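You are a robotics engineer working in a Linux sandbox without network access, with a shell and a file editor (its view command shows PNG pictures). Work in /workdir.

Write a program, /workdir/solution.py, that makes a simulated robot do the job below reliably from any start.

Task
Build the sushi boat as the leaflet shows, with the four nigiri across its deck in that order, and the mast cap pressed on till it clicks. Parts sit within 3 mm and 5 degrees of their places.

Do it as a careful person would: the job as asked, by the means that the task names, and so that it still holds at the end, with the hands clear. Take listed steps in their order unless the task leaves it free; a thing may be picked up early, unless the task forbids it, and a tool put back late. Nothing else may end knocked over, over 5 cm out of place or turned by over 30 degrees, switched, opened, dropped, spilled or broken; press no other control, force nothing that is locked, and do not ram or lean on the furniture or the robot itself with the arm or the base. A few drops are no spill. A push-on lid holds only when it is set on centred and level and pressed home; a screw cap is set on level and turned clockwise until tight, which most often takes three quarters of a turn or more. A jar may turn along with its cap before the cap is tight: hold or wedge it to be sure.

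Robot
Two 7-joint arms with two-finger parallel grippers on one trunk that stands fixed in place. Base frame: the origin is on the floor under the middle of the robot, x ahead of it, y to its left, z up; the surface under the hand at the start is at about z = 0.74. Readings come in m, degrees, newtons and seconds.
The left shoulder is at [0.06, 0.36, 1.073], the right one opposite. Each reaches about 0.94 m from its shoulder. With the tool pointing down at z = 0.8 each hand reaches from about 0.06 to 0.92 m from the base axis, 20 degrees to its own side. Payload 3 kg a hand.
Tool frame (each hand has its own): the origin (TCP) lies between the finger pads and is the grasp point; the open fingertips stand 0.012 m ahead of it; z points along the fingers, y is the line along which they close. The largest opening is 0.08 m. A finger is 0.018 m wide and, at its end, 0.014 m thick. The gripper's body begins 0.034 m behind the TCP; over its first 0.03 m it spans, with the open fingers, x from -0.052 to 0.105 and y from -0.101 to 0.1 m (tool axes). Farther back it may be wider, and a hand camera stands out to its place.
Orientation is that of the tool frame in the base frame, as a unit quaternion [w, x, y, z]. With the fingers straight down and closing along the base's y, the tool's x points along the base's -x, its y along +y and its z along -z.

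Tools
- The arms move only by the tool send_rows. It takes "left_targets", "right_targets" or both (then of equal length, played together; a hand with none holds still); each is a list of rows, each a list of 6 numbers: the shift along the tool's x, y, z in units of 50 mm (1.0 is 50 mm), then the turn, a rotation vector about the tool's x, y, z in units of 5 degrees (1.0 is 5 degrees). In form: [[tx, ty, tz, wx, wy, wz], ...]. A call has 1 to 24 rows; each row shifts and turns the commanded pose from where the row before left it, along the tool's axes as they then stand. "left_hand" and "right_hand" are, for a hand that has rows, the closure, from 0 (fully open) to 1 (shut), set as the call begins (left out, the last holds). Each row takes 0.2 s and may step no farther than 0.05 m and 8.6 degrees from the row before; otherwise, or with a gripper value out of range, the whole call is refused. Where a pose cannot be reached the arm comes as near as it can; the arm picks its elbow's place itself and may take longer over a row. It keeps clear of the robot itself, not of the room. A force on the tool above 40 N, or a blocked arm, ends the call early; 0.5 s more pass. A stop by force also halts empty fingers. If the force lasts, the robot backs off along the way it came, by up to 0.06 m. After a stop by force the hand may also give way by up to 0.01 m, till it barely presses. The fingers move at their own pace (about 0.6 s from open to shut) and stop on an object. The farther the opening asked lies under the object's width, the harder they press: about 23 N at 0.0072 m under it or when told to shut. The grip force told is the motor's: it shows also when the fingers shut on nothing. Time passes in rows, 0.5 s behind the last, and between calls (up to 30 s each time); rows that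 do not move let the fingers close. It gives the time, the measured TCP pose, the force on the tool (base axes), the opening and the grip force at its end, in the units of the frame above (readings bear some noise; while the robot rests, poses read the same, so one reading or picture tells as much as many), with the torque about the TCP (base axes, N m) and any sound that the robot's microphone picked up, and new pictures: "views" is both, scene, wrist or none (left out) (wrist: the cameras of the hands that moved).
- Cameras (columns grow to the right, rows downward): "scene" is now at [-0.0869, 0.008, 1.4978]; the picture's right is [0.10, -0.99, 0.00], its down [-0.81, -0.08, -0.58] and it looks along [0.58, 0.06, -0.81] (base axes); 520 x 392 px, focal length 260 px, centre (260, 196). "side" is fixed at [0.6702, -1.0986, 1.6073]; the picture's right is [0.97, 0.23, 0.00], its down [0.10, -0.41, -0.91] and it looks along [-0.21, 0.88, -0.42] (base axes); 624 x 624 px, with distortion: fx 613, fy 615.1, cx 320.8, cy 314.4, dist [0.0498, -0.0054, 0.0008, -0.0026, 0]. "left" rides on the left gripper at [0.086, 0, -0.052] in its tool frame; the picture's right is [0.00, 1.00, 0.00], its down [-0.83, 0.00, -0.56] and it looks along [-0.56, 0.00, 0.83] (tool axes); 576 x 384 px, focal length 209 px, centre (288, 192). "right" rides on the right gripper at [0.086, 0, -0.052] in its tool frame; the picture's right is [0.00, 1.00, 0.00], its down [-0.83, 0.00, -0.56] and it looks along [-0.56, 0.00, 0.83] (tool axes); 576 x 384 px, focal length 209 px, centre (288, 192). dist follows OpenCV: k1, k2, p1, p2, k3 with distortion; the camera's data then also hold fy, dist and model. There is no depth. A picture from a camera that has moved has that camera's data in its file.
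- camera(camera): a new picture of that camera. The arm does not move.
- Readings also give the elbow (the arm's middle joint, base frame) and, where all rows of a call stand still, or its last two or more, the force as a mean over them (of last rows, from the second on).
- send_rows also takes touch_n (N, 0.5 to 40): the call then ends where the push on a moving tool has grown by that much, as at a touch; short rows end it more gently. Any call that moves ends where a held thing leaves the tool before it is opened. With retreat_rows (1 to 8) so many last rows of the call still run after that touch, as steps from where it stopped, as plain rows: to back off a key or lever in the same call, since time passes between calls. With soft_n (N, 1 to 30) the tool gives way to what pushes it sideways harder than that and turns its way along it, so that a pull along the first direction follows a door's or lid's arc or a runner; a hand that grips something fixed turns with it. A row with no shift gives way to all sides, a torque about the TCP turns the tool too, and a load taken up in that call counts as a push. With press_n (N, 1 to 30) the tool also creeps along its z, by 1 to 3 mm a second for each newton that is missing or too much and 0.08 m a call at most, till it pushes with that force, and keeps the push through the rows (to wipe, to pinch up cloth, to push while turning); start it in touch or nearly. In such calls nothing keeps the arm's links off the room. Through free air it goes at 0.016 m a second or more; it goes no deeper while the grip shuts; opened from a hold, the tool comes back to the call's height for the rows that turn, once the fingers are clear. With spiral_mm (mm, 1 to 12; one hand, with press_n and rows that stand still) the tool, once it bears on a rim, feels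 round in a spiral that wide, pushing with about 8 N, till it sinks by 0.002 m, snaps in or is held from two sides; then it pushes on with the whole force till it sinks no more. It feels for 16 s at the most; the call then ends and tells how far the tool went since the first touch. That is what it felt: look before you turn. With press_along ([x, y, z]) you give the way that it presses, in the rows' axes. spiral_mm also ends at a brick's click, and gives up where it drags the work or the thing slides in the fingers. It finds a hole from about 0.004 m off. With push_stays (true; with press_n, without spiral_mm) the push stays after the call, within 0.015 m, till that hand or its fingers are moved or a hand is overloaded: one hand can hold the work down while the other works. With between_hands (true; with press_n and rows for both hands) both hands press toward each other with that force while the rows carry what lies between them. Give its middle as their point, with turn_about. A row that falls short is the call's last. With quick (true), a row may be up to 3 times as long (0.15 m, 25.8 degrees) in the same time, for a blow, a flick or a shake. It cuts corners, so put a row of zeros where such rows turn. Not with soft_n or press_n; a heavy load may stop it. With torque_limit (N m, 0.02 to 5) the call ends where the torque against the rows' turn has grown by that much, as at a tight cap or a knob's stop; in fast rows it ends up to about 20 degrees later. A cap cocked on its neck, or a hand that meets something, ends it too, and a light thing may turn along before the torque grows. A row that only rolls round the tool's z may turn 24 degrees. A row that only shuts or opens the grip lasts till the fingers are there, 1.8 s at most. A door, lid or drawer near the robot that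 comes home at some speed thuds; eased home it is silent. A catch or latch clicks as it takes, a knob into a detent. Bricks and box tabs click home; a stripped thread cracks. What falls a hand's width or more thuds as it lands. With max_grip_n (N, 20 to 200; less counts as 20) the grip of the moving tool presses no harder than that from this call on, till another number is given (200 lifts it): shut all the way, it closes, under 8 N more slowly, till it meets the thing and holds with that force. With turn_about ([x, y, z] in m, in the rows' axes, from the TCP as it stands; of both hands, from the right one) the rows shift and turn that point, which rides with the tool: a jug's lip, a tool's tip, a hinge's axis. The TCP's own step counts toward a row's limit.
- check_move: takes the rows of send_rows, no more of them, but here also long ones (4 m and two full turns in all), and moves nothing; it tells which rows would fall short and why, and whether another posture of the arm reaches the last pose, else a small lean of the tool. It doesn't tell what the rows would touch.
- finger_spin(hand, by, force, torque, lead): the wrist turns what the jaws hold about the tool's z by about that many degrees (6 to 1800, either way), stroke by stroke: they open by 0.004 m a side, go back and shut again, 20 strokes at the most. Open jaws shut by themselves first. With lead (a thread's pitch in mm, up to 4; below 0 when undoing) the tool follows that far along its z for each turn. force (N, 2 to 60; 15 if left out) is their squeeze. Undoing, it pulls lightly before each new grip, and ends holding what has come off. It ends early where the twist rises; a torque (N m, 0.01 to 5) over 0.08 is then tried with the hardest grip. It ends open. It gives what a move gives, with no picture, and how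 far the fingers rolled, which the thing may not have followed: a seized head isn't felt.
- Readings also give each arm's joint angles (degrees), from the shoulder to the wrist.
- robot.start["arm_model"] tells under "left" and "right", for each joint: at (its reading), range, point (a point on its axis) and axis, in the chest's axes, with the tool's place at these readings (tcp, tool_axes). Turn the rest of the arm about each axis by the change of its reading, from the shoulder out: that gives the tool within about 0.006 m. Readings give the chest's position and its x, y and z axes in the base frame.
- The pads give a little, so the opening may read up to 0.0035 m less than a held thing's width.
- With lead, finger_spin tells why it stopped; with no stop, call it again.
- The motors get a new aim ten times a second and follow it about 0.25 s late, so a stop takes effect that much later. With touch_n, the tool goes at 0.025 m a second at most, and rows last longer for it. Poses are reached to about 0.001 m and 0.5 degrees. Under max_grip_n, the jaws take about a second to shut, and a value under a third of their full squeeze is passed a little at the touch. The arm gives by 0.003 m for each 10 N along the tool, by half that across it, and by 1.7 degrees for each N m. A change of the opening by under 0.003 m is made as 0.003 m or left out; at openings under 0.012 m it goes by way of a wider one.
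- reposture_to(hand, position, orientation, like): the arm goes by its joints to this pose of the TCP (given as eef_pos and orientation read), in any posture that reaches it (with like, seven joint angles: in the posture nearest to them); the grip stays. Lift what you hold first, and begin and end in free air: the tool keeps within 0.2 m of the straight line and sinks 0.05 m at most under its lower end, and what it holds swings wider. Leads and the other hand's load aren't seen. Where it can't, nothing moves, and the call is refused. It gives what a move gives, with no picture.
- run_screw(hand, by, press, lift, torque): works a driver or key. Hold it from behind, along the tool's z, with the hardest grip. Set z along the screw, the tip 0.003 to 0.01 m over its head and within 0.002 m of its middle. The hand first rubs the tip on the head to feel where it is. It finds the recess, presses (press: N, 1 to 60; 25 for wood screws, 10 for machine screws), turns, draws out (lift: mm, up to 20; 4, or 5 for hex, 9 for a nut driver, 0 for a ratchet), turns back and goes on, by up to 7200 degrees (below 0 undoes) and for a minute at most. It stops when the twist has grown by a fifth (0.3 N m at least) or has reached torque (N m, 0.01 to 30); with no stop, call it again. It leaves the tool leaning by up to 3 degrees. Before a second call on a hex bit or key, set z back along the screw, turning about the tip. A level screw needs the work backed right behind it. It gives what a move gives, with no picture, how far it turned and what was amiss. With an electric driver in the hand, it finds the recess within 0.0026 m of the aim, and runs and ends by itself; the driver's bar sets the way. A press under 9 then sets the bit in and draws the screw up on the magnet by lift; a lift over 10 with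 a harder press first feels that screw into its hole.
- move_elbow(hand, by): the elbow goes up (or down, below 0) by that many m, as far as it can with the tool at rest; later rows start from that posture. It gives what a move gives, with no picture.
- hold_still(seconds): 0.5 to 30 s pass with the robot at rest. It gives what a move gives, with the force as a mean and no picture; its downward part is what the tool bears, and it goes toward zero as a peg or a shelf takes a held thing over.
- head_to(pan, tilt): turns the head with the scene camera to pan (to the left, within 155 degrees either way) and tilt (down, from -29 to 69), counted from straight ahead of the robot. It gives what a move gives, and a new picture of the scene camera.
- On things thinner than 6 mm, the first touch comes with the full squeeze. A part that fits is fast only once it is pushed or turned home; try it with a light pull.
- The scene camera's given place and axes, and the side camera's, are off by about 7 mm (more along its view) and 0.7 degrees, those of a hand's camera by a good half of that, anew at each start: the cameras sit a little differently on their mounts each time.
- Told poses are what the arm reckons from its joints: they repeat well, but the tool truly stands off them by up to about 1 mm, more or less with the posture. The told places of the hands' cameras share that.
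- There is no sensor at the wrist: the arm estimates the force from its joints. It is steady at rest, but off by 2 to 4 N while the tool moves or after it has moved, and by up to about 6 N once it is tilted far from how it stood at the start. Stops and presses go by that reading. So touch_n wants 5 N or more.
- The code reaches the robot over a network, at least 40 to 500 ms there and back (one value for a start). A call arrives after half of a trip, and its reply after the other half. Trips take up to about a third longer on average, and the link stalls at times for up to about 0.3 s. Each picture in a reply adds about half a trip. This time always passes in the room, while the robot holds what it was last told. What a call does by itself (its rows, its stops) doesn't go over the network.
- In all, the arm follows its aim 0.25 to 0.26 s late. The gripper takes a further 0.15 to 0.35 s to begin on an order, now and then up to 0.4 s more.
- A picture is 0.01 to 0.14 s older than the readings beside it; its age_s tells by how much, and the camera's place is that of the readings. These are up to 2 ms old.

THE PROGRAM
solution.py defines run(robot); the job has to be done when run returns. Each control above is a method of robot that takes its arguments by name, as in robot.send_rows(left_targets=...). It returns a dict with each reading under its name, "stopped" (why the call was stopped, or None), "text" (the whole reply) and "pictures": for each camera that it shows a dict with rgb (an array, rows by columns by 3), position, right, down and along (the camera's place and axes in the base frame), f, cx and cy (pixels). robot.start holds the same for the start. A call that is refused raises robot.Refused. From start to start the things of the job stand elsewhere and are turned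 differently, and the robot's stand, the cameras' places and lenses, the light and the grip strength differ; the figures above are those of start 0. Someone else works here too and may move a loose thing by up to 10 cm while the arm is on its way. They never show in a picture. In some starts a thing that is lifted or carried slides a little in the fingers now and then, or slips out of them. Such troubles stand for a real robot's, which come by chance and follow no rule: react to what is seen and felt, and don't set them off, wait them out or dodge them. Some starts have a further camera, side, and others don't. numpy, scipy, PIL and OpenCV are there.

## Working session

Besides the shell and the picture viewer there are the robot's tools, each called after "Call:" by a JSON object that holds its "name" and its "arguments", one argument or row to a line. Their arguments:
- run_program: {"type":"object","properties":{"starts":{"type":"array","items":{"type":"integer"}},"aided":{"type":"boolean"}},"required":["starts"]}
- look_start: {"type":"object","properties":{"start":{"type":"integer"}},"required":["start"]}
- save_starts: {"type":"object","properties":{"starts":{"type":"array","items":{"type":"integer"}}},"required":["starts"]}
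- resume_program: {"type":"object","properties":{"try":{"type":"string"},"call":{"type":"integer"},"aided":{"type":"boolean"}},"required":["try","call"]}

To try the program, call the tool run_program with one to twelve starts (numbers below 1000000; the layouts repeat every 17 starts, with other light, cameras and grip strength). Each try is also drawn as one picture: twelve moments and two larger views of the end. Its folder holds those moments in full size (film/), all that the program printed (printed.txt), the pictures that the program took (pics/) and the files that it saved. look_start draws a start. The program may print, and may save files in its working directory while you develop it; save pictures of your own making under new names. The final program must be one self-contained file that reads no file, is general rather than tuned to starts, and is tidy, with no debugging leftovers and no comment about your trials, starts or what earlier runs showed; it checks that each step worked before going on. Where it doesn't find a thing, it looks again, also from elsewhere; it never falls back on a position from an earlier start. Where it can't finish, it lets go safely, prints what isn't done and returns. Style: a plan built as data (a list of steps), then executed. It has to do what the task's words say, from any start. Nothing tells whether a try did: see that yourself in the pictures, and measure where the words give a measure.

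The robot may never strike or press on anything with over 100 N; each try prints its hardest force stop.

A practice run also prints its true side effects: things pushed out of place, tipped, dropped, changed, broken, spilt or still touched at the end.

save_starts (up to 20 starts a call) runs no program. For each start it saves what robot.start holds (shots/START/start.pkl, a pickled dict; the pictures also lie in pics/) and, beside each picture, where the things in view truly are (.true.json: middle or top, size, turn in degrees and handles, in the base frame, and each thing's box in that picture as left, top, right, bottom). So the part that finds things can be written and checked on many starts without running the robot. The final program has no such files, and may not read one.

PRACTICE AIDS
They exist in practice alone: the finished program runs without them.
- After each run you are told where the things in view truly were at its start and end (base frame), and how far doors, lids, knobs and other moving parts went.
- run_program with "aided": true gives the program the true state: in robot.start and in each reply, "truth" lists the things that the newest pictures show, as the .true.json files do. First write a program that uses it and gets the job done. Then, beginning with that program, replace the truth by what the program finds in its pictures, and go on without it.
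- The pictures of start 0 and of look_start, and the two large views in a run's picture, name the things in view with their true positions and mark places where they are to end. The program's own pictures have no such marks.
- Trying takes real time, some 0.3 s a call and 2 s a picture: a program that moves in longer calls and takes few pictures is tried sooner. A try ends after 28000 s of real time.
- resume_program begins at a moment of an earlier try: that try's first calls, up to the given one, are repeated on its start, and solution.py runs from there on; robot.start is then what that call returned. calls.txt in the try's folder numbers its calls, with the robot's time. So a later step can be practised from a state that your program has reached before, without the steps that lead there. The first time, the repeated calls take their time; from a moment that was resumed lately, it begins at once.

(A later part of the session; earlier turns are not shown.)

Call:
{"name": "run_program", "arguments": {
  "starts": [51,52,55,56,57,58,59,61,64,65,66,67],
  "aided": true
}}

```text
start 51: the simulator could not run this start; take another

start 52: the program ran to its end; ended at 1349 s after 659 calls; force stops 0; side effects: none; picture: runs/037_start52/film.png
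truly, at the start (base frame, m): boat hull middle [0.557, 0.006, 0.782], turned -89.0 degrees; bamboo deck middle [0.379, -0.004, 0.754], turned -87.0 degrees; boat cabin middle [0.543, 0.298, 0.763], turned -140.0 degrees; cabin roof middle [0.445, 0.477, 0.756], turned 3.0 degrees; boat railing middle [0.487, -0.403, 0.752], turned -176.0 degrees; boat railing middle [0.395, -0.258, 0.752], turned -84.0 degrees; boat mast middle [0.525, -0.335, 0.834], turned -90.0 degrees; boat sail middle [0.61, -0.297, 0.809], turned -90.0 degrees; tuna nigiri middle [0.513, 0.484, 0.753], turned -160.0 degrees; omelette nigiri middle [0.371, 0.304, 0.765], turned 102.0 degrees; mackerel nigiri middle [0.648, 0.378, 0.753], turned 49.0 degrees; mast cap middle [0.67, -0.373, 0.749], turned -160.0 degrees; sushi slate middle [0.413, 0.283, 0.746], turned -89.0 degrees; sushi boat leaflet middle [0.838, 0.042, 0.873], turned -91.0 degrees
truly, at the end (base frame, m): boat hull middle [0.558, 0.006, 0.782], turned -89.0 degrees; bamboo deck middle [0.557, 0.053, 0.794], turned 91.0 degrees; boat cabin middle [0.554, 0.2, 0.815], turned -179.0 degrees; cabin roof middle [0.554, 0.2, 0.846], turned 91.0 degrees; boat railing middle [0.494, 0.051, 0.804], turned 91.0 degrees; boat railing middle [0.618, 0.054, 0.804], turned -89.0 degrees; boat mast middle [0.56, -0.108, 0.87], turned -89.0 degrees; boat sail middle [0.559, -0.108, 0.903], turned -89.0 degrees; tuna nigiri middle [0.555, 0.122, 0.805], turned -89.0 degrees; omelette nigiri middle [0.556, 0.075, 0.805], turned 91.0 degrees; prawn nigiri middle [0.557, 0.028, 0.805], turned 91.0 degrees; mackerel nigiri middle [0.558, -0.017, 0.805], turned -89.0 degrees; mast cap middle [0.56, -0.108, 0.965], turned -7.0 degrees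; sushi slate middle [0.413, 0.283, 0.746], turned -89.0 degrees
395 moved: cabin 95 at 394.8
cpu 175 s, 199 pictures

start 55: the program ran to its end; ended at 1262 s after 625 calls; force stops 0; side effects: none; picture: runs/037_start55/film.png
truly, at the start (base frame, m): boat hull middle [0.636, 0.089, 0.782], turned -93.0 degrees; bamboo deck middle [0.434, 0.07, 0.754], turned -83.0 degrees; boat cabin middle [0.557, 0.577, 0.763], turned -139.0 degrees; cabin roof middle [0.601, 0.37, 0.756], turned -103.0 degrees; boat railing middle [0.5, -0.167, 0.752], turned 100.0 degrees; boat railing middle [0.44, -0.234, 0.752], turned 96.0 degrees; boat mast middle [0.575, -0.285, 0.834], turned -90.0 degrees; boat sail middle [0.66, -0.247, 0.809], turned -90.0 degrees; tuna nigiri middle [0.677, 0.496, 0.753], turned -172.0 degrees; omelette nigiri middle [0.706, 0.379, 0.753], turned 63.0 degrees; prawn nigiri middle [0.465, 0.206, 0.753], turned -100.0 degrees; mackerel nigiri middle [0.458, 0.335, 0.765], turned -6.0 degrees; mast cap middle [0.459, -0.407, 0.749], turned -180.0 degrees; sushi slate middle [0.462, 0.351, 0.746], turned -85.0 degrees
truly, at the end (base frame, m): boat hull middle [0.636, 0.089, 0.782], turned -93.0 degrees; bamboo deck middle [0.638, 0.136, 0.794], turned -93.0 degrees; boat cabin middle [0.645, 0.283, 0.815], turned 177.0 degrees; cabin roof middle [0.645, 0.284, 0.846], turned -2.0 degrees; boat railing middle [0.577, 0.137, 0.804], turned 87.0 degrees; boat railing middle [0.7, 0.133, 0.804], turned 87.0 degrees; boat mast middle [0.63, -0.025, 0.87], turned -93.0 degrees; boat sail middle [0.631, -0.024, 0.903], turned -92.0 degrees; tuna nigiri middle [0.641, 0.204, 0.805], turned 88.0 degrees; omelette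 nigiri middle [0.639, 0.158, 0.805], turned 87.0 degrees; prawn nigiri middle [0.637, 0.113, 0.805], turned -93.0 degrees; mackerel nigiri middle [0.635, 0.066, 0.805], turned -93.0 degrees; mast cap middle [0.631, -0.024, 0.965], turned -38.0 degrees; sushi slate middle [0.462, 0.351, 0.746], turned -85.0 degrees
cpu 181 s, 194 pictures

start 56: the program did not end by itself; ended at 83 s after 40 calls; force stops 0; side effects: none; picture: runs/037_start56/film.png
truly, at the start (base frame, m): boat hull middle [0.624, -0.015, 0.782], turned -84.0 degrees; bamboo deck middle [0.442, -0.02, 0.754], turned -90.0 degrees; boat cabin middle [0.476, 0.426, 0.763], turned -113.0 degrees; cabin roof middle [0.627, 0.317, 0.756], turned 95.0 degrees; boat railing middle [0.413, -0.302, 0.752], turned -54.0 degrees; boat railing middle [0.371, -0.083, 0.752], turned 87.0 degrees; boat mast middle [0.575, -0.385, 0.834], turned -90.0 degrees; boat sail middle [0.66, -0.347, 0.809], turned -90.0 degrees; tuna nigiri middle [0.58, 0.253, 0.753], turned -91.0 degrees; omelette nigiri middle [0.457, 0.269, 0.765], turned -176.0 degrees; prawn nigiri middle [0.362, 0.227, 0.753], turned -10.0 degrees; mackerel nigiri middle [0.667, 0.401, 0.753], turned 179.0 degrees; mast cap middle [0.505, -0.399, 0.749], turned 41.0 degrees; sushi slate middle [0.434, 0.227, 0.746], turned -93.0 degrees
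truly, at the end (base frame, m): boat hull middle [0.624, -0.015, 0.782], turned -84.0 degrees; bamboo deck middle [0.442, -0.02, 0.754], turned -90.0 degrees; boat cabin middle [0.476, 0.426, 0.763], turned -113.0 degrees; cabin roof middle [0.627, 0.317, 0.756], turned 95.0 degrees; boat railing middle [0.413, -0.302, 0.752], turned -54.0 degrees; boat railing middle [0.371, -0.083, 0.752], turned 87.0 degrees; boat mast middle [0.575, -0.385, 0.834], turned -90.0 degrees; boat sail middle [0.66, -0.347, 0.809], turned -90.0 degrees; tuna nigiri middle [0.58, 0.253, 0.753], turned -91.0 degrees; omelette nigiri middle [0.457, 0.269, 0.765], turned -176.0 degrees; prawn nigiri middle [0.362, 0.227, 0.753], turned -10.0 degrees; mackerel nigiri middle [0.667, 0.401, 0.753], turned 179.0 degrees; mast cap middle [0.505, -0.399, 0.749], turned 41.0 degrees; sushi boat leaflet middle [0.874, -0.032, 0.873], turned -94.0 degrees; sushi slate middle [0.434, 0.227, 0.746], turned -93.0 degrees

start 57: the program ran to its end; ended at 640 s after 299 calls; force stops 17, the hardest at 89 N; side effects: sb roof is still touched; picture: runs/037_start57/film.png
truly, at the start (base frame, m): boat hull middle [0.607, -0.034, 0.782], turned -93.0 degrees; bamboo deck middle [0.446, -0.011, 0.754], turned -86.0 degrees; boat cabin middle [0.687, 0.36, 0.763], turned 136.0 degrees; cabin roof middle [0.604, 0.269, 0.756], turned -74.0 degrees; boat railing middle [0.407, -0.296, 0.752], turned -105.0 degrees; boat railing middle [0.477, -0.305, 0.752], turned -78.0 degrees; boat mast middle [0.575, -0.385, 0.834], turned -90.0 degrees; boat sail middle [0.66, -0.347, 0.809], turned -90.0 degrees; tuna nigiri middle [0.395, 0.165, 0.76], turned 102.0 degrees; omelette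 nigiri middle [0.434, 0.371, 0.763], turned 161.0 degrees; prawn nigiri middle [0.381, 0.273, 0.753], turned 6.0 degrees; mackerel nigiri middle [0.614, 0.44, 0.753], turned 94.0 degrees; mast cap middle [0.729, -0.105, 0.749], turned -156.0 degrees; sushi slate middle [0.445, 0.248, 0.746], turned -82.0 degrees
truly, at the end (base frame, m): boat hull middle [0.607, -0.034, 0.782], turned -93.0 degrees; bamboo deck middle [0.609, 0.011, 0.794], turned -93.0 degrees; boat cabin middle [0.616, 0.16, 0.815], turned -2.0 degrees; cabin roof middle [0.38, 0.5, 1.059], turned 12.0 degrees; boat railing middle [0.548, 0.015, 0.804], turned -93.0 degrees; boat railing middle [0.671, 0.009, 0.804], turned 87.0 degrees; boat mast middle [0.575, -0.385, 0.834], turned -90.0 degrees; boat sail middle [0.66, -0.347, 0.809], turned -90.0 degrees; tuna nigiri middle [0.395, 0.165, 0.76], turned 102.0 degrees; omelette nigiri middle [0.434, 0.371, 0.763], turned 161.0 degrees; prawn nigiri middle [0.381, 0.273, 0.753], turned 6.0 degrees; mackerel nigiri middle [0.614, 0.44, 0.753], turned 94.0 degrees; mast cap middle [0.729, -0.105, 0.749], turned -156.0 degrees; sushi slate middle [0.445, 0.248, 0.746], turned -82.0 degrees
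ings are from after the stop); the commanded pose is now the measured one
572 Setback: stopped in row 3 (left hand): the force on the tool passed its limit at 44 N (the readings are from after the stop); the commanded pose is now the measured one
576 Setback: stopped in row 3 (left hand): the force on the tool passed its limit at 43 N (the readings are from after the stop); the commanded pose is now the measured one
582 Setback: stopped in row 3 (left hand): the force on the tool passed its limit at 44 N (the readings are from after the stop); the commanded pose is now the measured one
586 Setback: stopped in row 3 (left hand): the force on the tool passed its limit at 42 N (the readings are from after the stop); the commanded pose is now the measured one
593 Setback: stopped in row 2 (left hand): the force on the tool passed its limit at 40 N (the readings are from after the stop); the commanded pose is now the measured one
600 Setback: stopped in row 3 (left hand): the force on the tool passed its limit at 44 N (the readings are from after the stop); the commanded pose is now the measured one
606 Setback: stopped in row 3 (left hand): the force on the tool passed its limit at 44 N (the readings are from after the stop); the commanded pose is now the measured one
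613 Setback: stopped in row 3 (left hand): the force on the tool passed its limit at 47 N (the readings are from after the stop); the commanded pose is now the measured one
613 Stopped: stopped in row 3 (left hand): the force on the tool passed its limit at 47 N (the readings are from after the stop); the commanded pose is now the measured one. Not done: build in roof, build in tuna, build in omelette, build in prawn, build in mackerel, build in mast, build in sail, build in cap, press home cap
617 Setback: stopped in row 4 (left hand): the force on the tool passed its limit at 47 N (the readings are from after the stop); the commanded pose is now the measured one
622 Setback: stopped in row 3 (left hand): the force on the tool passed its limit at 89 N (the readings are from after the stop); the commanded pose is now the measured one
628 Setback: stopped in row 3 (left hand): the force on the tool passed its limit at 43 N (the readings are from after the stop); the commanded pose is now the measured one
635 Setback: stopped in row 3 (left hand): the force on the tool passed its limit at 45 N (the readings are from after the stop); the commanded pose is now the measured one
cpu 140 s, 90 pictures

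start 58: the program ran to its end; ended at 1390 s after 708 calls; force stops 0; side effects: none; picture: runs/037_start58/film.png
truly, at the start (base frame, m): boat hull middle [0.592, 0.037, 0.782], turned -95.0 degrees; bamboo deck middle [0.394, 0.028, 0.754], turned -89.0 degrees; boat cabin middle [0.712, 0.322, 0.763], turned 161.0 degrees; cabin roof middle [0.554, 0.405, 0.756], turned -81.0 degrees; boat railing middle [0.388, -0.2, 0.752], turned 94.0 degrees; boat railing middle [0.528, -0.424, 0.752], turned -133.0 degrees; boat mast middle [0.525, -0.335, 0.834], turned -90.0 degrees; boat sail middle [0.61, -0.297, 0.809], turned -90.0 degrees; tuna nigiri middle [0.579, 0.495, 0.753], turned -65.0 degrees; omelette nigiri middle [0.395, 0.384, 0.765], turned -79.0 degrees; prawn nigiri middle [0.401, 0.464, 0.753], turned 57.0 degrees; mackerel nigiri middle [0.356, 0.234, 0.753], turned -150.0 degrees; mast cap middle [0.57, -0.225, 0.749], turned 80.0 degrees; sushi slate middle [0.412, 0.299, 0.746], turned -79.0 degrees; sushi boat leaflet middle [0.848, 0.056, 0.873], turned -92.0 degrees
truly, at the end (base frame, m): boat hull middle [0.592, 0.037, 0.782], turned -95.0 degrees; bamboo deck middle [0.595, 0.082, 0.794], turned 85.0 degrees; boat cabin middle [0.66, 0.222, 0.814], turned 176.0 degrees; cabin roof middle [0.743, 0.285, 0.753], turned -36.0 degrees; boat railing middle [0.657, 0.078, 0.804], turned 85.0 degrees; boat railing middle [0.534, 0.088, 0.804], turned -95.0 degrees; boat mast middle [0.582, -0.076, 0.87], turned -95.0 degrees; boat sail middle [0.582, -0.076, 0.903], turned -95.0 degrees; tuna nigiri middle [0.602, 0.152, 0.805], turned -94.0 degrees; omelette nigiri middle [0.597, 0.106, 0.805], turned -95.0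 degrees; prawn nigiri middle [0.594, 0.061, 0.805], turned 85.0 degrees; mackerel nigiri middle [0.59, 0.015, 0.805], turned 85.0 degrees; mast cap middle [0.582, -0.076, 0.965], turned -166.0 degrees; sushi slate middle [0.412, 0.299, 0.746], turned -79.0 degrees
1221 Setback: stopped in row 6 (right hand): the held thing left the tool; the commanded pose is now the measured one
cpu 197 s, 210 pictures

start 59: the program ran to its end; ended at 1257 s after 627 calls; force stops 0; side effects: none; picture: runs/037_start59/film.png
truly, at the start (base frame, m): boat hull middle [0.625, 0.108, 0.782], turned 87.0 degrees; bamboo deck middle [0.453, 0.06, 0.754], turned -93.0 degrees; boat cabin middle [0.714, 0.416, 0.763], turned 43.0 degrees; cabin roof middle [0.583, 0.539, 0.756], turned -123.0 degrees; boat railing middle [0.376, 0.067, 0.752], turned 91.0 degrees; boat railing middle [0.535, -0.331, 0.752], turned -177.0 degrees; boat mast middle [0.575, -0.235, 0.834], turned -90.0 degrees; boat sail middle [0.66, -0.197, 0.809], turned -90.0 degrees; tuna nigiri middle [0.55, 0.453, 0.753], turned 22.0 degrees; omelette nigiri middle [0.48, 0.55, 0.765], turned 66.0 degrees; prawn nigiri middle [0.359, 0.364, 0.754], turned 132.0 degrees; mackerel nigiri middle [0.392, 0.486, 0.76], turned -124.0 degrees; mast cap middle [0.447, -0.143, 0.749], turned 44.0 degrees; sushi slate middle [0.446, 0.441, 0.746], turned -100.0 degrees
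truly, at the end (base frame, m): boat hull middle [0.625, 0.108, 0.782], turned 87.0 degrees; bamboo deck middle [0.622, 0.062, 0.794], turned -93.0 degrees; boat cabin middle [0.614, -0.086, 0.815], turned -3.0 degrees; cabin roof middle [0.613, -0.086, 0.846], turned 87.0 degrees; boat railing middle [0.561, 0.066, 0.804], turned 87.0 degrees; boat railing middle [0.684, 0.058, 0.804], turned 87.0 degrees; boat mast middle [0.631, 0.222, 0.87], turned 177.0 degrees; boat sail middle [0.631, 0.222, 0.903], turned -93.0 degrees; tuna nigiri middle [0.619, -0.007, 0.805], turned 87.0 degrees; omelette nigiri middle [0.621, 0.04, 0.805], turned 87.0 degrees; prawn nigiri middle [0.624, 0.086, 0.805], turned 87.0 degrees; mackerel nigiri middle [0.626, 0.131, 0.805], turned 86.0 degrees; mast cap middle [0.631, 0.222, 0.965], turned -147.0 degrees; sushi slate middle [0.446, 0.441, 0.746], turned -100.0 degrees
cpu 196 s, 198 pictures

start 61: the program ran to its end; ended at 1648 s after 818 calls; force stops 0; side effects: none; picture: runs/037_start61/film.png
truly, at the start (base frame, m): boat hull middle [0.555, 0.074, 0.782], turned -90.0 degrees; bamboo deck middle [0.397, 0.109, 0.754], turned 92.0 degrees; boat cabin middle [0.56, 0.353, 0.763], turned 10.0 degrees; cabin roof middle [0.533, 0.514, 0.756], turned 99.0 degrees; boat railing middle [0.361, -0.234, 0.752], turned -58.0 degrees; boat railing middle [0.677, -0.033, 0.752], turned -97.0 degrees; boat mast middle [0.525, -0.285, 0.834], turned -90.0 degrees; boat sail middle [0.61, -0.247, 0.809], turned -90.0 degrees; tuna nigiri middle [0.463, 0.365, 0.761], turned 62.0 degrees; omelette nigiri middle [0.633, 0.467, 0.753], turned -32.0 degrees; prawn nigiri middle [0.379, 0.356, 0.765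], turned 121.0 degrees; mackerel nigiri middle [0.348, 0.466, 0.753], turned 13.0 degrees; mast cap middle [0.35, -0.039, 0.749], turned 179.0 degrees; sushi slate middle [0.402, 0.355, 0.746], turned -97.0 degrees
truly, at the end (base frame, m): boat hull middle [0.555, 0.074, 0.782], turned -90.0 degrees; bamboo deck middle [0.555, 0.12, 0.794], turned -90.0 degrees; boat cabin middle [0.555, 0.268, 0.815], turned -90.0 degrees; cabin roof middle [0.555, 0.268, 0.846], turned -180.0 degrees; boat railing middle [0.493, 0.12, 0.804], turned 90.0 degrees; boat railing middle [0.617, 0.119, 0.804], turned 90.0 degrees; boat mast middle [0.555, -0.04, 0.87], turned -90.0 degrees; boat sail middle [0.555, -0.041, 0.903], turned -90.0 degrees; tuna nigiri middle [0.555, 0.189, 0.805], turned 90.0 degrees; omelette nigiri middle [0.556, 0.144, 0.805], turned -90.0 degrees; prawn nigiri middle [0.554, 0.097, 0.805], turned 90.0 degrees; mackerel nigiri middle [0.555, 0.05, 0.805], turned 90.0 degrees; mast cap middle [0.555, -0.04, 0.965], turned 55.0 degrees; sushi slate middle [0.402, 0.355, 0.746], turned -97.0 degrees
911 Setback: the omelette slipped out
1171 Setback: a finger met something at the mackerel
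1528 moved: cap 65 at 1527.6
cpu 215 s, 226 pictures

start 64: the program ran to its end; ended at 1097 s after 610 calls; force stops 0; side effects: none; picture: runs/037_start64/film.png
truly, at the start (base frame, m): boat hull middle [0.531, 0.057, 0.782], turned -94.0 degrees; bamboo deck middle [0.351, 0.06, 0.754], turned -79.0 degrees; boat cabin middle [0.449, 0.476, 0.763], turned 77.0 degrees; cabin roof middle [0.658, 0.438, 0.756], turned -173.0 degrees; boat railing middle [0.635, -0.357, 0.752], turned 28.0 degrees; boat railing middle [0.388, -0.263, 0.752], turned 110.0 degrees; boat mast middle [0.475, -0.285, 0.834], turned -90.0 degrees; boat sail middle [0.56, -0.247, 0.809], turned -90.0 degrees; tuna nigiri middle [0.431, 0.332, 0.753], turned -43.0 degrees; omelette nigiri middle [0.283, 0.282, 0.753], turned -178.0 degrees; prawn nigiri middle [0.607, 0.346, 0.753], turned -40.0 degrees; mackerel nigiri middle [0.354, 0.501, 0.753], turned 17.0 degrees; mast cap middle [0.341, -0.109, 0.749], turned 92.0 degrees; sushi boat leaflet middle [0.788, 0.026, 0.873], turned -95.0 degrees; sushi slate middle [0.351, 0.321, 0.746], turned -92.0 degrees
truly, at the end (base frame, m): boat hull middle [0.531, 0.057, 0.782], turned -94.0 degrees; bamboo deck middle [0.535, 0.104, 0.794], turned 85.0 degrees; boat cabin middle [0.547, 0.251, 0.815], turned 85.0 degrees; cabin roof middle [0.547, 0.251, 0.846], turned -95.0 degrees; boat railing middle [0.596, 0.099, 0.804], turned 86.0 degrees; boat railing middle [0.474, 0.108, 0.804], turned 86.0 degrees; boat mast middle [0.475, -0.285, 0.834], turned -90.0 degrees; boat sail middle [0.56, -0.247, 0.809], turned -90.0 degrees; tuna nigiri middle [0.541, 0.172, 0.805], turned 86.0 degrees; omelette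 nigiri middle [0.283, 0.282, 0.753], turned -178.0 degrees; prawn nigiri middle [0.607, 0.346, 0.753], turned -40.0 degrees; mackerel nigiri middle [0.354, 0.501, 0.753], turned 17.0 degrees; mast cap middle [0.341, -0.109, 0.749], turned 92.0 degrees; sushi slate middle [0.351, 0.321, 0.746], turned -92.0 degrees
377 moved: cabin 80 at 376.6
922 Setback: found no free way
939 Setback: found no free way
955 Setback: found no free way
967 Setback: found no free way
978 Setback: found no free way
990 Setback: found no free way
1002 Setback: found no free way
1015 Setback: found no free way
1027 Setback: found no free way
1040 Setback: found no free way
1052 Setback: found no free way
1065 Setback: found no free way
1078 Setback: found no free way
1090 Setback: found no free way
1090 Stopped: found no free way. Not done: build in omelette, build in prawn, build in mackerel, build in mast, build in sail, build in cap, press home cap
cpu 214 s, 121 pictures

start 65: the simulator could not run this start; take another

start 66: the program ran to its end; ended at 1161 s after 645 calls; force stops 0; side effects: none; picture: runs/037_start66/film.png
truly, at the start (base frame, m): boat hull middle [0.618, -0.05, 0.782], turned -86.0 degrees; bamboo deck middle [0.443, 0.008, 0.754], turned -78.0 degrees; boat cabin middle [0.582, 0.47, 0.763], turned 164.0 degrees; cabin roof middle [0.68, 0.405, 0.756], turned 6.0 degrees; boat railing middle [0.401, -0.282, 0.752], turned -76.0 degrees; boat railing middle [0.476, -0.291, 0.752], turned -101.0 degrees; boat mast middle [0.575, -0.385, 0.834], turned -90.0 degrees; boat sail middle [0.66, -0.347, 0.809], turned -90.0 degrees; tuna nigiri middle [0.557, 0.231, 0.753], turned -87.0 degrees; omelette nigiri middle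 [0.428, 0.392, 0.753], turned 126.0 degrees; prawn nigiri middle [0.379, 0.298, 0.753], turned -143.0 degrees; mackerel nigiri middle [0.422, 0.167, 0.765], turned 70.0 degrees; mast cap middle [0.667, -0.458, 0.749], turned -3.0 degrees; sushi slate middle [0.46, 0.25, 0.746], turned -90.0 degrees; sushi boat leaflet middle [0.861, -0.1, 0.873], turned -81.0 degrees
truly, at the end (base frame, m): boat hull middle [0.618, -0.05, 0.782], turned -86.0 degrees; bamboo deck middle [0.615, -0.004, 0.794], turned 94.0 degrees; boat cabin middle [0.606, 0.144, 0.815], turned -87.0 degrees; cabin roof middle [0.605, 0.144, 0.846], turned 3.0 degrees; boat railing middle [0.554, -0.008, 0.804], turned 94.0 degrees; boat railing middle [0.676, 0.001, 0.804], turned -86.0 degrees; boat mast middle [0.625, -0.163, 0.87], turned -176.0 degrees; boat sail middle [0.625, -0.163, 0.903], turned -86.0 degrees; tuna nigiri middle [0.611, 0.065, 0.805], turned 94.0 degrees; omelette nigiri middle [0.613, 0.02, 0.805], turned 94.0 degrees; prawn nigiri middle [0.617, -0.026, 0.805], turned 93.0 degrees; mackerel nigiri middle [0.619, -0.072, 0.805], turned 94.0 degrees; mast cap middle [0.625, -0.163, 0.965], turned -31.0 degrees; sushi slate middle [0.46, 0.25, 0.746], turned -90.0 degrees
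cpu 181 s, 189 pictures

start 67: the simulator could not run this start; take another
```

```bash
cd /workdir && ls runs/037_start56 && tail -5 runs/037_start56/printed.txt; tail -3 runs/037_start56/calls.txt | cut -c1-200; echo; grep -n "" runs/037_start57/log.txt | sed -n '/roof/,$p' | grep -n -i -m1 "step" ; grep -n "stop:" runs/037_start57/log.txt | head -3; free -m
```

```text
calls.txt
film
film.png
pics
printed.txt
solution.py
38 79.7 s reposture_to
39 81.1 s send_rows
40 82.2 s send_rows

108: 500.2   stop: stopped in row 5 (left hand): the held thing left the tool;  heard None F [-1.3 0.1 -1.4]
114: 510.3   stop: stopped in row 3 (left hand): the force on the tool passed i heard None F [-1.6 2.7 5.7]
120: 517.8   stop: stopped in row 3 (left hand): the force on the tool passed i heard None F [-0.7 2.2 4.4]
               total        used        free      shared  buff/cache   available
Mem:            3984         322        3728          13         114        3662
Swap:              0           0           0
```

```bash
cd /workdir && cat runs/037_start56/printed.txt | tail; ls runs/037_start56/pics | tail -3; sed -n 95,125p runs/037_start57/log.txt | cut -c1-200; sed -n 80,140p dev/log.py
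```

```text
049_right.png
053_right.json
053_right.png
 422.5   touch [0.1 -0.2 8.8] F [1.5 3.3 -0.6] [-0.4 3.1 1.6]
 423.5  #55 cabin held 0.88 err[-0.2 0.1 0.6] yaw-0.2 tilt0/0
 423.5   lowered True pecks 1 at [-0.1 0.2 0.0 0.1 -0.1 0.4]
 423.5 RELEASE cabin F [-0.3 3.2 1.7]
 437.5  #56 hull  0.74>0.73  [-0.1 -0.0 0.3 0.0 -0.1 0.0] err[-0.3 0.6 0.3] yaw0.4 tilt0/0
 437.5  #57 cabin  0.75>0.79  [-0.2 0.0 0.1 -0.0 0.5 0.6] err[-0.6 0.4 0.5] yaw-0.0 tilt0/0
 437.5   shows True v73 0.79 col0.013
 437.5 IN PLACE cabin
 437.5 APPROACH roof left cost1.0 w54 open66 lean0 [0.0 0.0 13.3] call 223
 456.6  #58 spot roof 3 views ratio0.89 sup0.57 moved1 err[-0.7 0.5 1.0] yaw-0.1 tilt0/0
 456.6   shows True v76 0.75 col0.225
 456.6 GRASP roof
 467.8   shows True v77 0.65 col0.210
 500.2   stop: stopped in row 5 (left hand): the held thing left the tool;  heard None F [-1.3 0.1 -1.4]
 500.2 PRINT Setback: stopped in row 5 (left hand): the held thing left the tool; the commanded pose is now the measured one
 500.2 RECOVER
 503.8 INSERT roof call 242
 503.8 PARK roof
 508.5  #59 roof held 0.02 err[-0.9 -1.2 24.2] yaw-0.1 tilt0/0
 510.3   stop: stopped in row 3 (left hand): the force on the tool passed i heard None F [-1.6 2.7 5.7]
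 510.3 PRINT Setback: stopped in row 3 (left hand): the force on the tool passed its limit at 41 N (the readings are from after the stop); the commanded pose is now the measured one
 510.3 RECOVER
 512.7 INSERT roof call 247
 512.7 PARK roof
 515.8  #60 roof held 0.03 err[-0.6 -1.0 24.3] yaw-0.0 tilt0/0
 517.8   stop: stopped in row 3 (left hand): the force on the tool passed i heard None F [-0.7 2.2 4.4]
 517.8 PRINT Setback: stopped in row 3 (left hand): the force on the tool passed its limit at 45 N (the readings are from after the stop); the commanded pose is now the measured one
 517.8 RECOVER
 520.3 INSERT roof call 251
 520.3 PARK roof
 522.3   stop: stopped in row 3 (left hand): the force on the tool passed i heard None F [-0.2 3.4 0.4]
def _load(r, b, arm, view):
    thing = arm.load; p = NOW['prior']; REC[-1]['result'] = (thing.pose, 0); took = thing.pose is not p
    note(' #%d' % (len(REC) - 1), thing.name, 'held %.2f' % edge_support(thing.at(p), [view], b.scene.known()), vs_truth(thing, view.tool @ p),
         *(['SLID %.2f' % edge_support(thing, [view], b.scene.known()), delta(thing, p, thing.pose), vs_truth(thing, view.tool @ thing.pose)] if took else []))
wrap(Builder, 'refit_load', _load0, _load)
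wrap(Arm, 'squeeze_gently', after=lambda r, a, *x: note('  squeezed', '%.1f/%.1f' % (a.opening / MM, a.read('finger_force'))))
def _spot0(b, thing, views, *a):
    DBG.clear(); NOW['was'] = thing.pose
    REC.append(dict(kind='spot', name=thing.name, args=a, views=[v.k for v in views], state=state(b)))
def _spot(r, b, thing, views, *a):
    d = [x for x in DBG if x[1] is thing.pose]; REC[-1]['result'] = (thing.pose if r else None, 0)
    mv = np.linalg.norm(thing.middle - thing.at(NOW['was']).middle) / MM if r and NOW['was'] is not None else 0
    note(' #%d spot' % (len(REC) - 1), thing.name, len(views), 'views', ('ratio%.2f sup%.2f moved%.0f ' % (d[0][2] / d[0][3], d[0][4], mv) + vs_truth(thing, thing.pose)) if r else 'NOT FOUND')
    if mv > 12: print('moved:', thing.name, round(mv), 'at', NOW['t'])
wrap(Builder, 'spot', _spot0, _spot)
wrap(Builder, 'approach', lambda b, t, h: note('APPROACH', t.name, h.arm.side, 'cost%.1f' % h.cost, 'w%.0f open%.0f' % (h.grip.width / MM, h.opening / MM), 'lean%.0f' % (180 - tilt_of(h.tool)), vec(h.grip.pose[:3, 3] / MM), 'call', NOW.get('call')))
wrap(Builder, 'grasp', lambda b, t, h, d: (note('GRASP', t.name), NOW.update(ref=len(VIEWS) + 1)), lambda r, b, t, h, d: note('  gap%.1f force%.1f' % (h.arm.opening / MM, h.arm.read('finger_force')), 'in hand', delta(t, inverse(h.grip.pose), t.pose)))
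wrap(Builder, 'park', lambda b, a, *x: note('PARK', a.load.name))
wrap(Builder, 'insert', lambda b, a, s: note('INSERT', s.part, 'call', NOW.get('call')))
wrap(Builder, 'search', lambda b, t, *x: note('SEARCH', t.name))
wrap(Builder, 'lower', lambda b, *x: NOW.update(pecks=len(SETTLE)), lambda r, b, a, p, *x: note('  lowered', r, 'pecks', len(SETTLE) - NOW['pecks'], 'at', vec(to_vector(inverse(p) @ a.pose @ a.load.pose) / FIT_UNITS)))
wrap(Builder, 'shows', after=lambda r, b, t, *v: note('  shows', r, 'v%d %.2f col%.3f' % (v[-1].k, edge_support(t, v, b.scene.known()), Search(t, v, b.scene.known(t)).scores(t.pose[None])[0][0] / len(v))))
wrap(Arm, 'move', lambda a, *x, **k: NOW.update(f0=a.read('contact_force')), lambda r, a, g, *x, **k: r or note('  touch', vec((a.pose - g)[:3, 3] / MM), 'F', vec(NOW['f0']), vec(a.read('contact_force'))))
wrap(Builder, 'line_up', after=lambda r, b, a, s, sp: a.load.hangs and note('  lined up', delta(a.load, inverse(a.taken.grip.pose), a.load.pose), vs_truth(a.load, a.pose @ a.load.pose)))
wrap(Builder, 'recover', lambda b: note('RECOVER'))
def _rel(b, a, o):
    note('RELEASE', a.load.name, 'F', vec(a.read('contact_force')))
wrap(Builder, 'release', _rel)
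wrap(Builder, 'in_place', after=lambda r, b, s, *x: note('IN PLACE' if r else 'NOT IN PLACE', s.part))
wrap(Arm, 'press', after=lambda r, a, f: note('press', f, vec(a.pose[:3, 3] / MM), a.sounds))
def _settle0(a, goal):
    NOW['n0'] = NOW.get('call')
wrap(Arm, 'settle', _settle0, lambda r, a, goal: SETTLE.append((NOW['call'] - NOW['n0'], *to_vector(inverse(goal) @ a.pose) / FIT_UNITS)))
SETTLE = []
_print = print
def print(*a):
    note('PRINT', *a); _print('%.0f' % NOW['t'], *a)
_Builder_init = Builder.__init__
def _init(b, robot):
    _Builder_init(b, robot); NOW['b'] = b
Builder.__init__ = _init
_run = run
def run(robot):
    t0 = time.process_time()
    try:
        _run(Spy(robot))
    except Exception:
        _print(traceback.format_exc()[-1200:])
    finally:
        b = NOW['b']
        open('log.txt', 'w').write('\n'.join(LOG) + '\n')
        start = {k: v for k, v in robot.start.items() if k != 'pictures'}
        pickle.dump(dict(views=VIEWS, rec=REC, settle=SETTLE, start=start, cams={a.side: (a.camera.nominal, a.camera.mount) for a in b.arms}, end=state(b)), open('rec.pkl', 'wb'))
        _print('cpu %.0f s, %d pictures' % (time.process_time() - t0, len(VIEWS)))
wrap(Builder, 'hand_over', lambda b, g: note('HAND OVER', g.load.name, g.side, 'call', NOW.get('call')), lambda r, b, g: note('  handed', *[(a.load.name, delta(a.load, inverse(a.taken.grip.pose), a.load.pose), vs_truth(a.load, a.pose @ a.load.pose)) for a in b.arms if a.load]))
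wrap(Builder, 'close_on', lambda b, t, h: t.held and note('  offered', vs_truth(t, h.pose)))
wrap(Builder, 'pull_out', lambda b, t: note('PULL OUT', t.name, 'call', NOW.get('call')))
```

View /workdir/runs/037_start57/film.png

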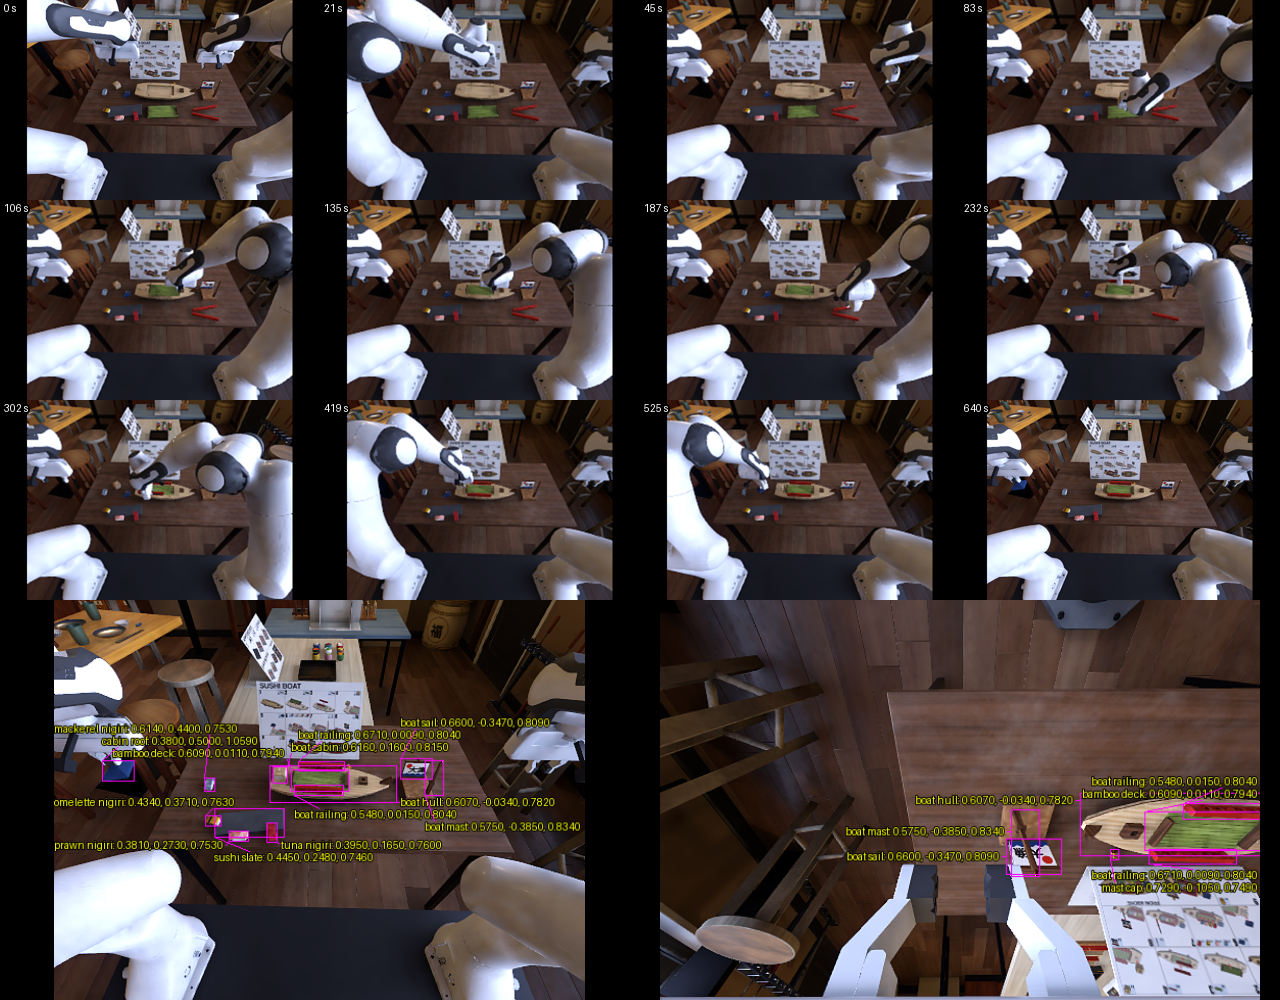

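```bash
cd /workdir && sed -n 232,244p runs/037_start57/calls.txt | tr '\n' ';'; echo; echo ---58; grep -n "IN PLACE\|TRUTH\|PRINT\|thud" runs/037_start58/log.txt | cut -c1-150; echo ---64; grep -n -A14 "IN PLACE tuna" runs/037_start64/log.txt | cut -c1-170; cat src/g_fit.py | sed -n 85,148p
```

```text
232 461.6 s send_rows;233 463.4 s send_rows;234 465.0 s send_rows;235 466.8 s send_rows;236 467.8 s send_rows;237 471.3 s send_rows;238 473.4 s send_rows;239 498.4 s send_rows;240 500.2 s send_rows;241 501.3 s send_rows;242 503.8 s send_rows;243 505.9 s reposture_to;244 507.4 s send_rows;
---58
36: 145.4 IN PLACE deck
58: 220.3 IN PLACE railing
80: 326.1 IN PLACE other railing
102: 420.0 IN PLACE cabin
124: 564.7 IN PLACE roof
145: 662.9 IN PLACE tuna
166: 745.8 IN PLACE omelette
187: 842.4 IN PLACE prawn
208: 921.3 IN PLACE mackerel
226:1000.2 TRUTH boat cabin moved [53.0 -9.0 -1.0]
227:1000.2 TRUTH cabin roof moved [136.0 54.0 -93.0]
234:1013.1 IN PLACE mast
262:1110.9 IN PLACE sail
284:1221.0 PRINT Setback: stopped in row 6 (right hand): the held thing left the tool; the commanded pose is now the measured one
313:1348.4 IN PLACE cap
318:1368.3 IN PLACE cap
---64
175: 893.3 IN PLACE tuna
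176- 893.3 APPROACH omelette right cost4.7 w60 open72 lean35 [6.6 0.0 20.9] call 411
177- 907.2 REFUSED reposture_to it found no way there; nothing moved
178- 909.2 REFUSED reposture_to it found no way there; nothing moved
179- 911.2 REFUSED reposture_to it found no way there; nothing moved
180- 913.1 REFUSED reposture_to it found no way there; nothing moved
181- 914.6 REFUSED reposture_to it found no way there; nothing moved
182- 915.9 REFUSED reposture_to it found no way there; nothing moved
183- 917.7 REFUSED reposture_to it found no way there; nothing moved
184- 917.7 REFUSED reposture_to it found no way there; nothing moved
185- 919.2 REFUSED reposture_to it found no way there; nothing moved
186- 921.9 PRINT Setback: found no free way
187- 921.9 RECOVER
188- 924.8 APPROACH omelette right cost7.8 w60 open72 lean35 [6.6 0.0 20.9] call 433
189- 932.1 REFUSED reposture_to it found no way there; nothing moved
            shown = {(thing, view): view.edges_of(thing, scene) for thing in slacks for view in views}
        matrix, pull = stiffness.copy(), -stiffness @ moved.ravel()
        for (thing, view), index in shown.items():
            if len(index) > 3:
                trace = Trace(thing, view, index)
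                offsets, weights = trace.match(reach)
                slopes = np.zeros((len(index), len(movers), 6))
                slopes[:, movers.index(thing)] = trace.by_thing
                if view.camera in cameras:
                    slopes[:, movers.index(view.camera)] = trace.by_camera
                slopes = slopes.reshape(len(index), -1)
                matrix += slopes.T @ (slopes * weights[:, None])
                pull += slopes.T @ (weights * offsets)
        steps = np.linalg.solve(matrix, pull).reshape(-1, 6)
        moved += steps
        for mover, step in zip(movers, steps):
            if mover in slacks:
                mover.pose = nudged(mover, step)
            else:
                mover.mount = mover.mount @ from_vector(step * FIT_UNITS)


def edge_support(thing, views, scene):
    """The share of the thing's edges in view that the pictures show. Out of the hand, its ends count like its sides."""
    found = traces(thing, views, scene)
    if not found:
        return 0
    across = unit(np.vstack([trace.by_thing[:, :3] for trace in found]))
    rarity = (across @ np.linalg.inv(across.T @ across / len(across) + 0.02 * np.eye(3)) * across).sum(axis=1)
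    hits = np.concatenate([trace.match(3)[1] > 0.08 for trace in found])
    return np.average(hits, weights=None if thing.held else rarity)


def fit(thing, slack, views, scene):
    """Fits a thing to the edges in the pictures and gives the support that it finds there."""
    scan(thing, slack, views, scene)
    adjust({thing: slack}, views, scene)
    return edge_support(thing, views, scene)


def track(thing, slack, views, scene):
    """Like fit, but keeps to the edges nearest to the thing's pose unless others bear it out clearly better."""
    near, far = thing.at(thing.pose), thing.at(thing.pose)
    adjust({near: slack}, views, scene)
    supports = edge_support(near, views, scene), fit(far, slack, views, scene)
    support, thing.pose = (supports[1], far.pose) if supports[1] > supports[0] + 0.1 else (supports[0], near.pose)
    return support


def pose_in_hand(thing, view, scene, downs):
    """Where a held thing is now: as before, or clearly slid or swung between the pads, most likely downward."""
    steady = thing.at(thing.pose)
    adjust({steady: STEADY}, [view], scene)
    best = max(edge_support(steady, [view], scene) / 0.65, 0.55), thing.pose
    in_view = len(view.edges_of(steady, scene)) + 1
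    sliding = np.vstack([STEADY, np.pad(3 * downs, ((0, 0), (0, 3))), np.diag([0, 0, 0, 0.5, 8 if thing.soft else 0.3, 0])])
    starts = [(shift(*down * slide * MM) @ turn('y', swing), sliding, 1)
              for down, slide, swing in itertools.product(downs, (0, 5, 10), (0, -20, 20) if thing.soft else (0,))]
    starts += [(shift(x * MM) @ turn('y', swing), BETWEEN_PADS, 0.85) for x, swing in ((-4, 0), (4, 0), (0, -10), (0, 10))]
    for start, slack, trust in starts if best[0] < 1 else []:
        trial = thing.at(start @ thing.pose)
        support = trust * fit(trial, slack, [view], scene) * min(1, len(view.edges_of(trial, scene)) / in_view)
        best = max(best, (support, trial.pose), key=itemgetter(0))
    return best[1]
```

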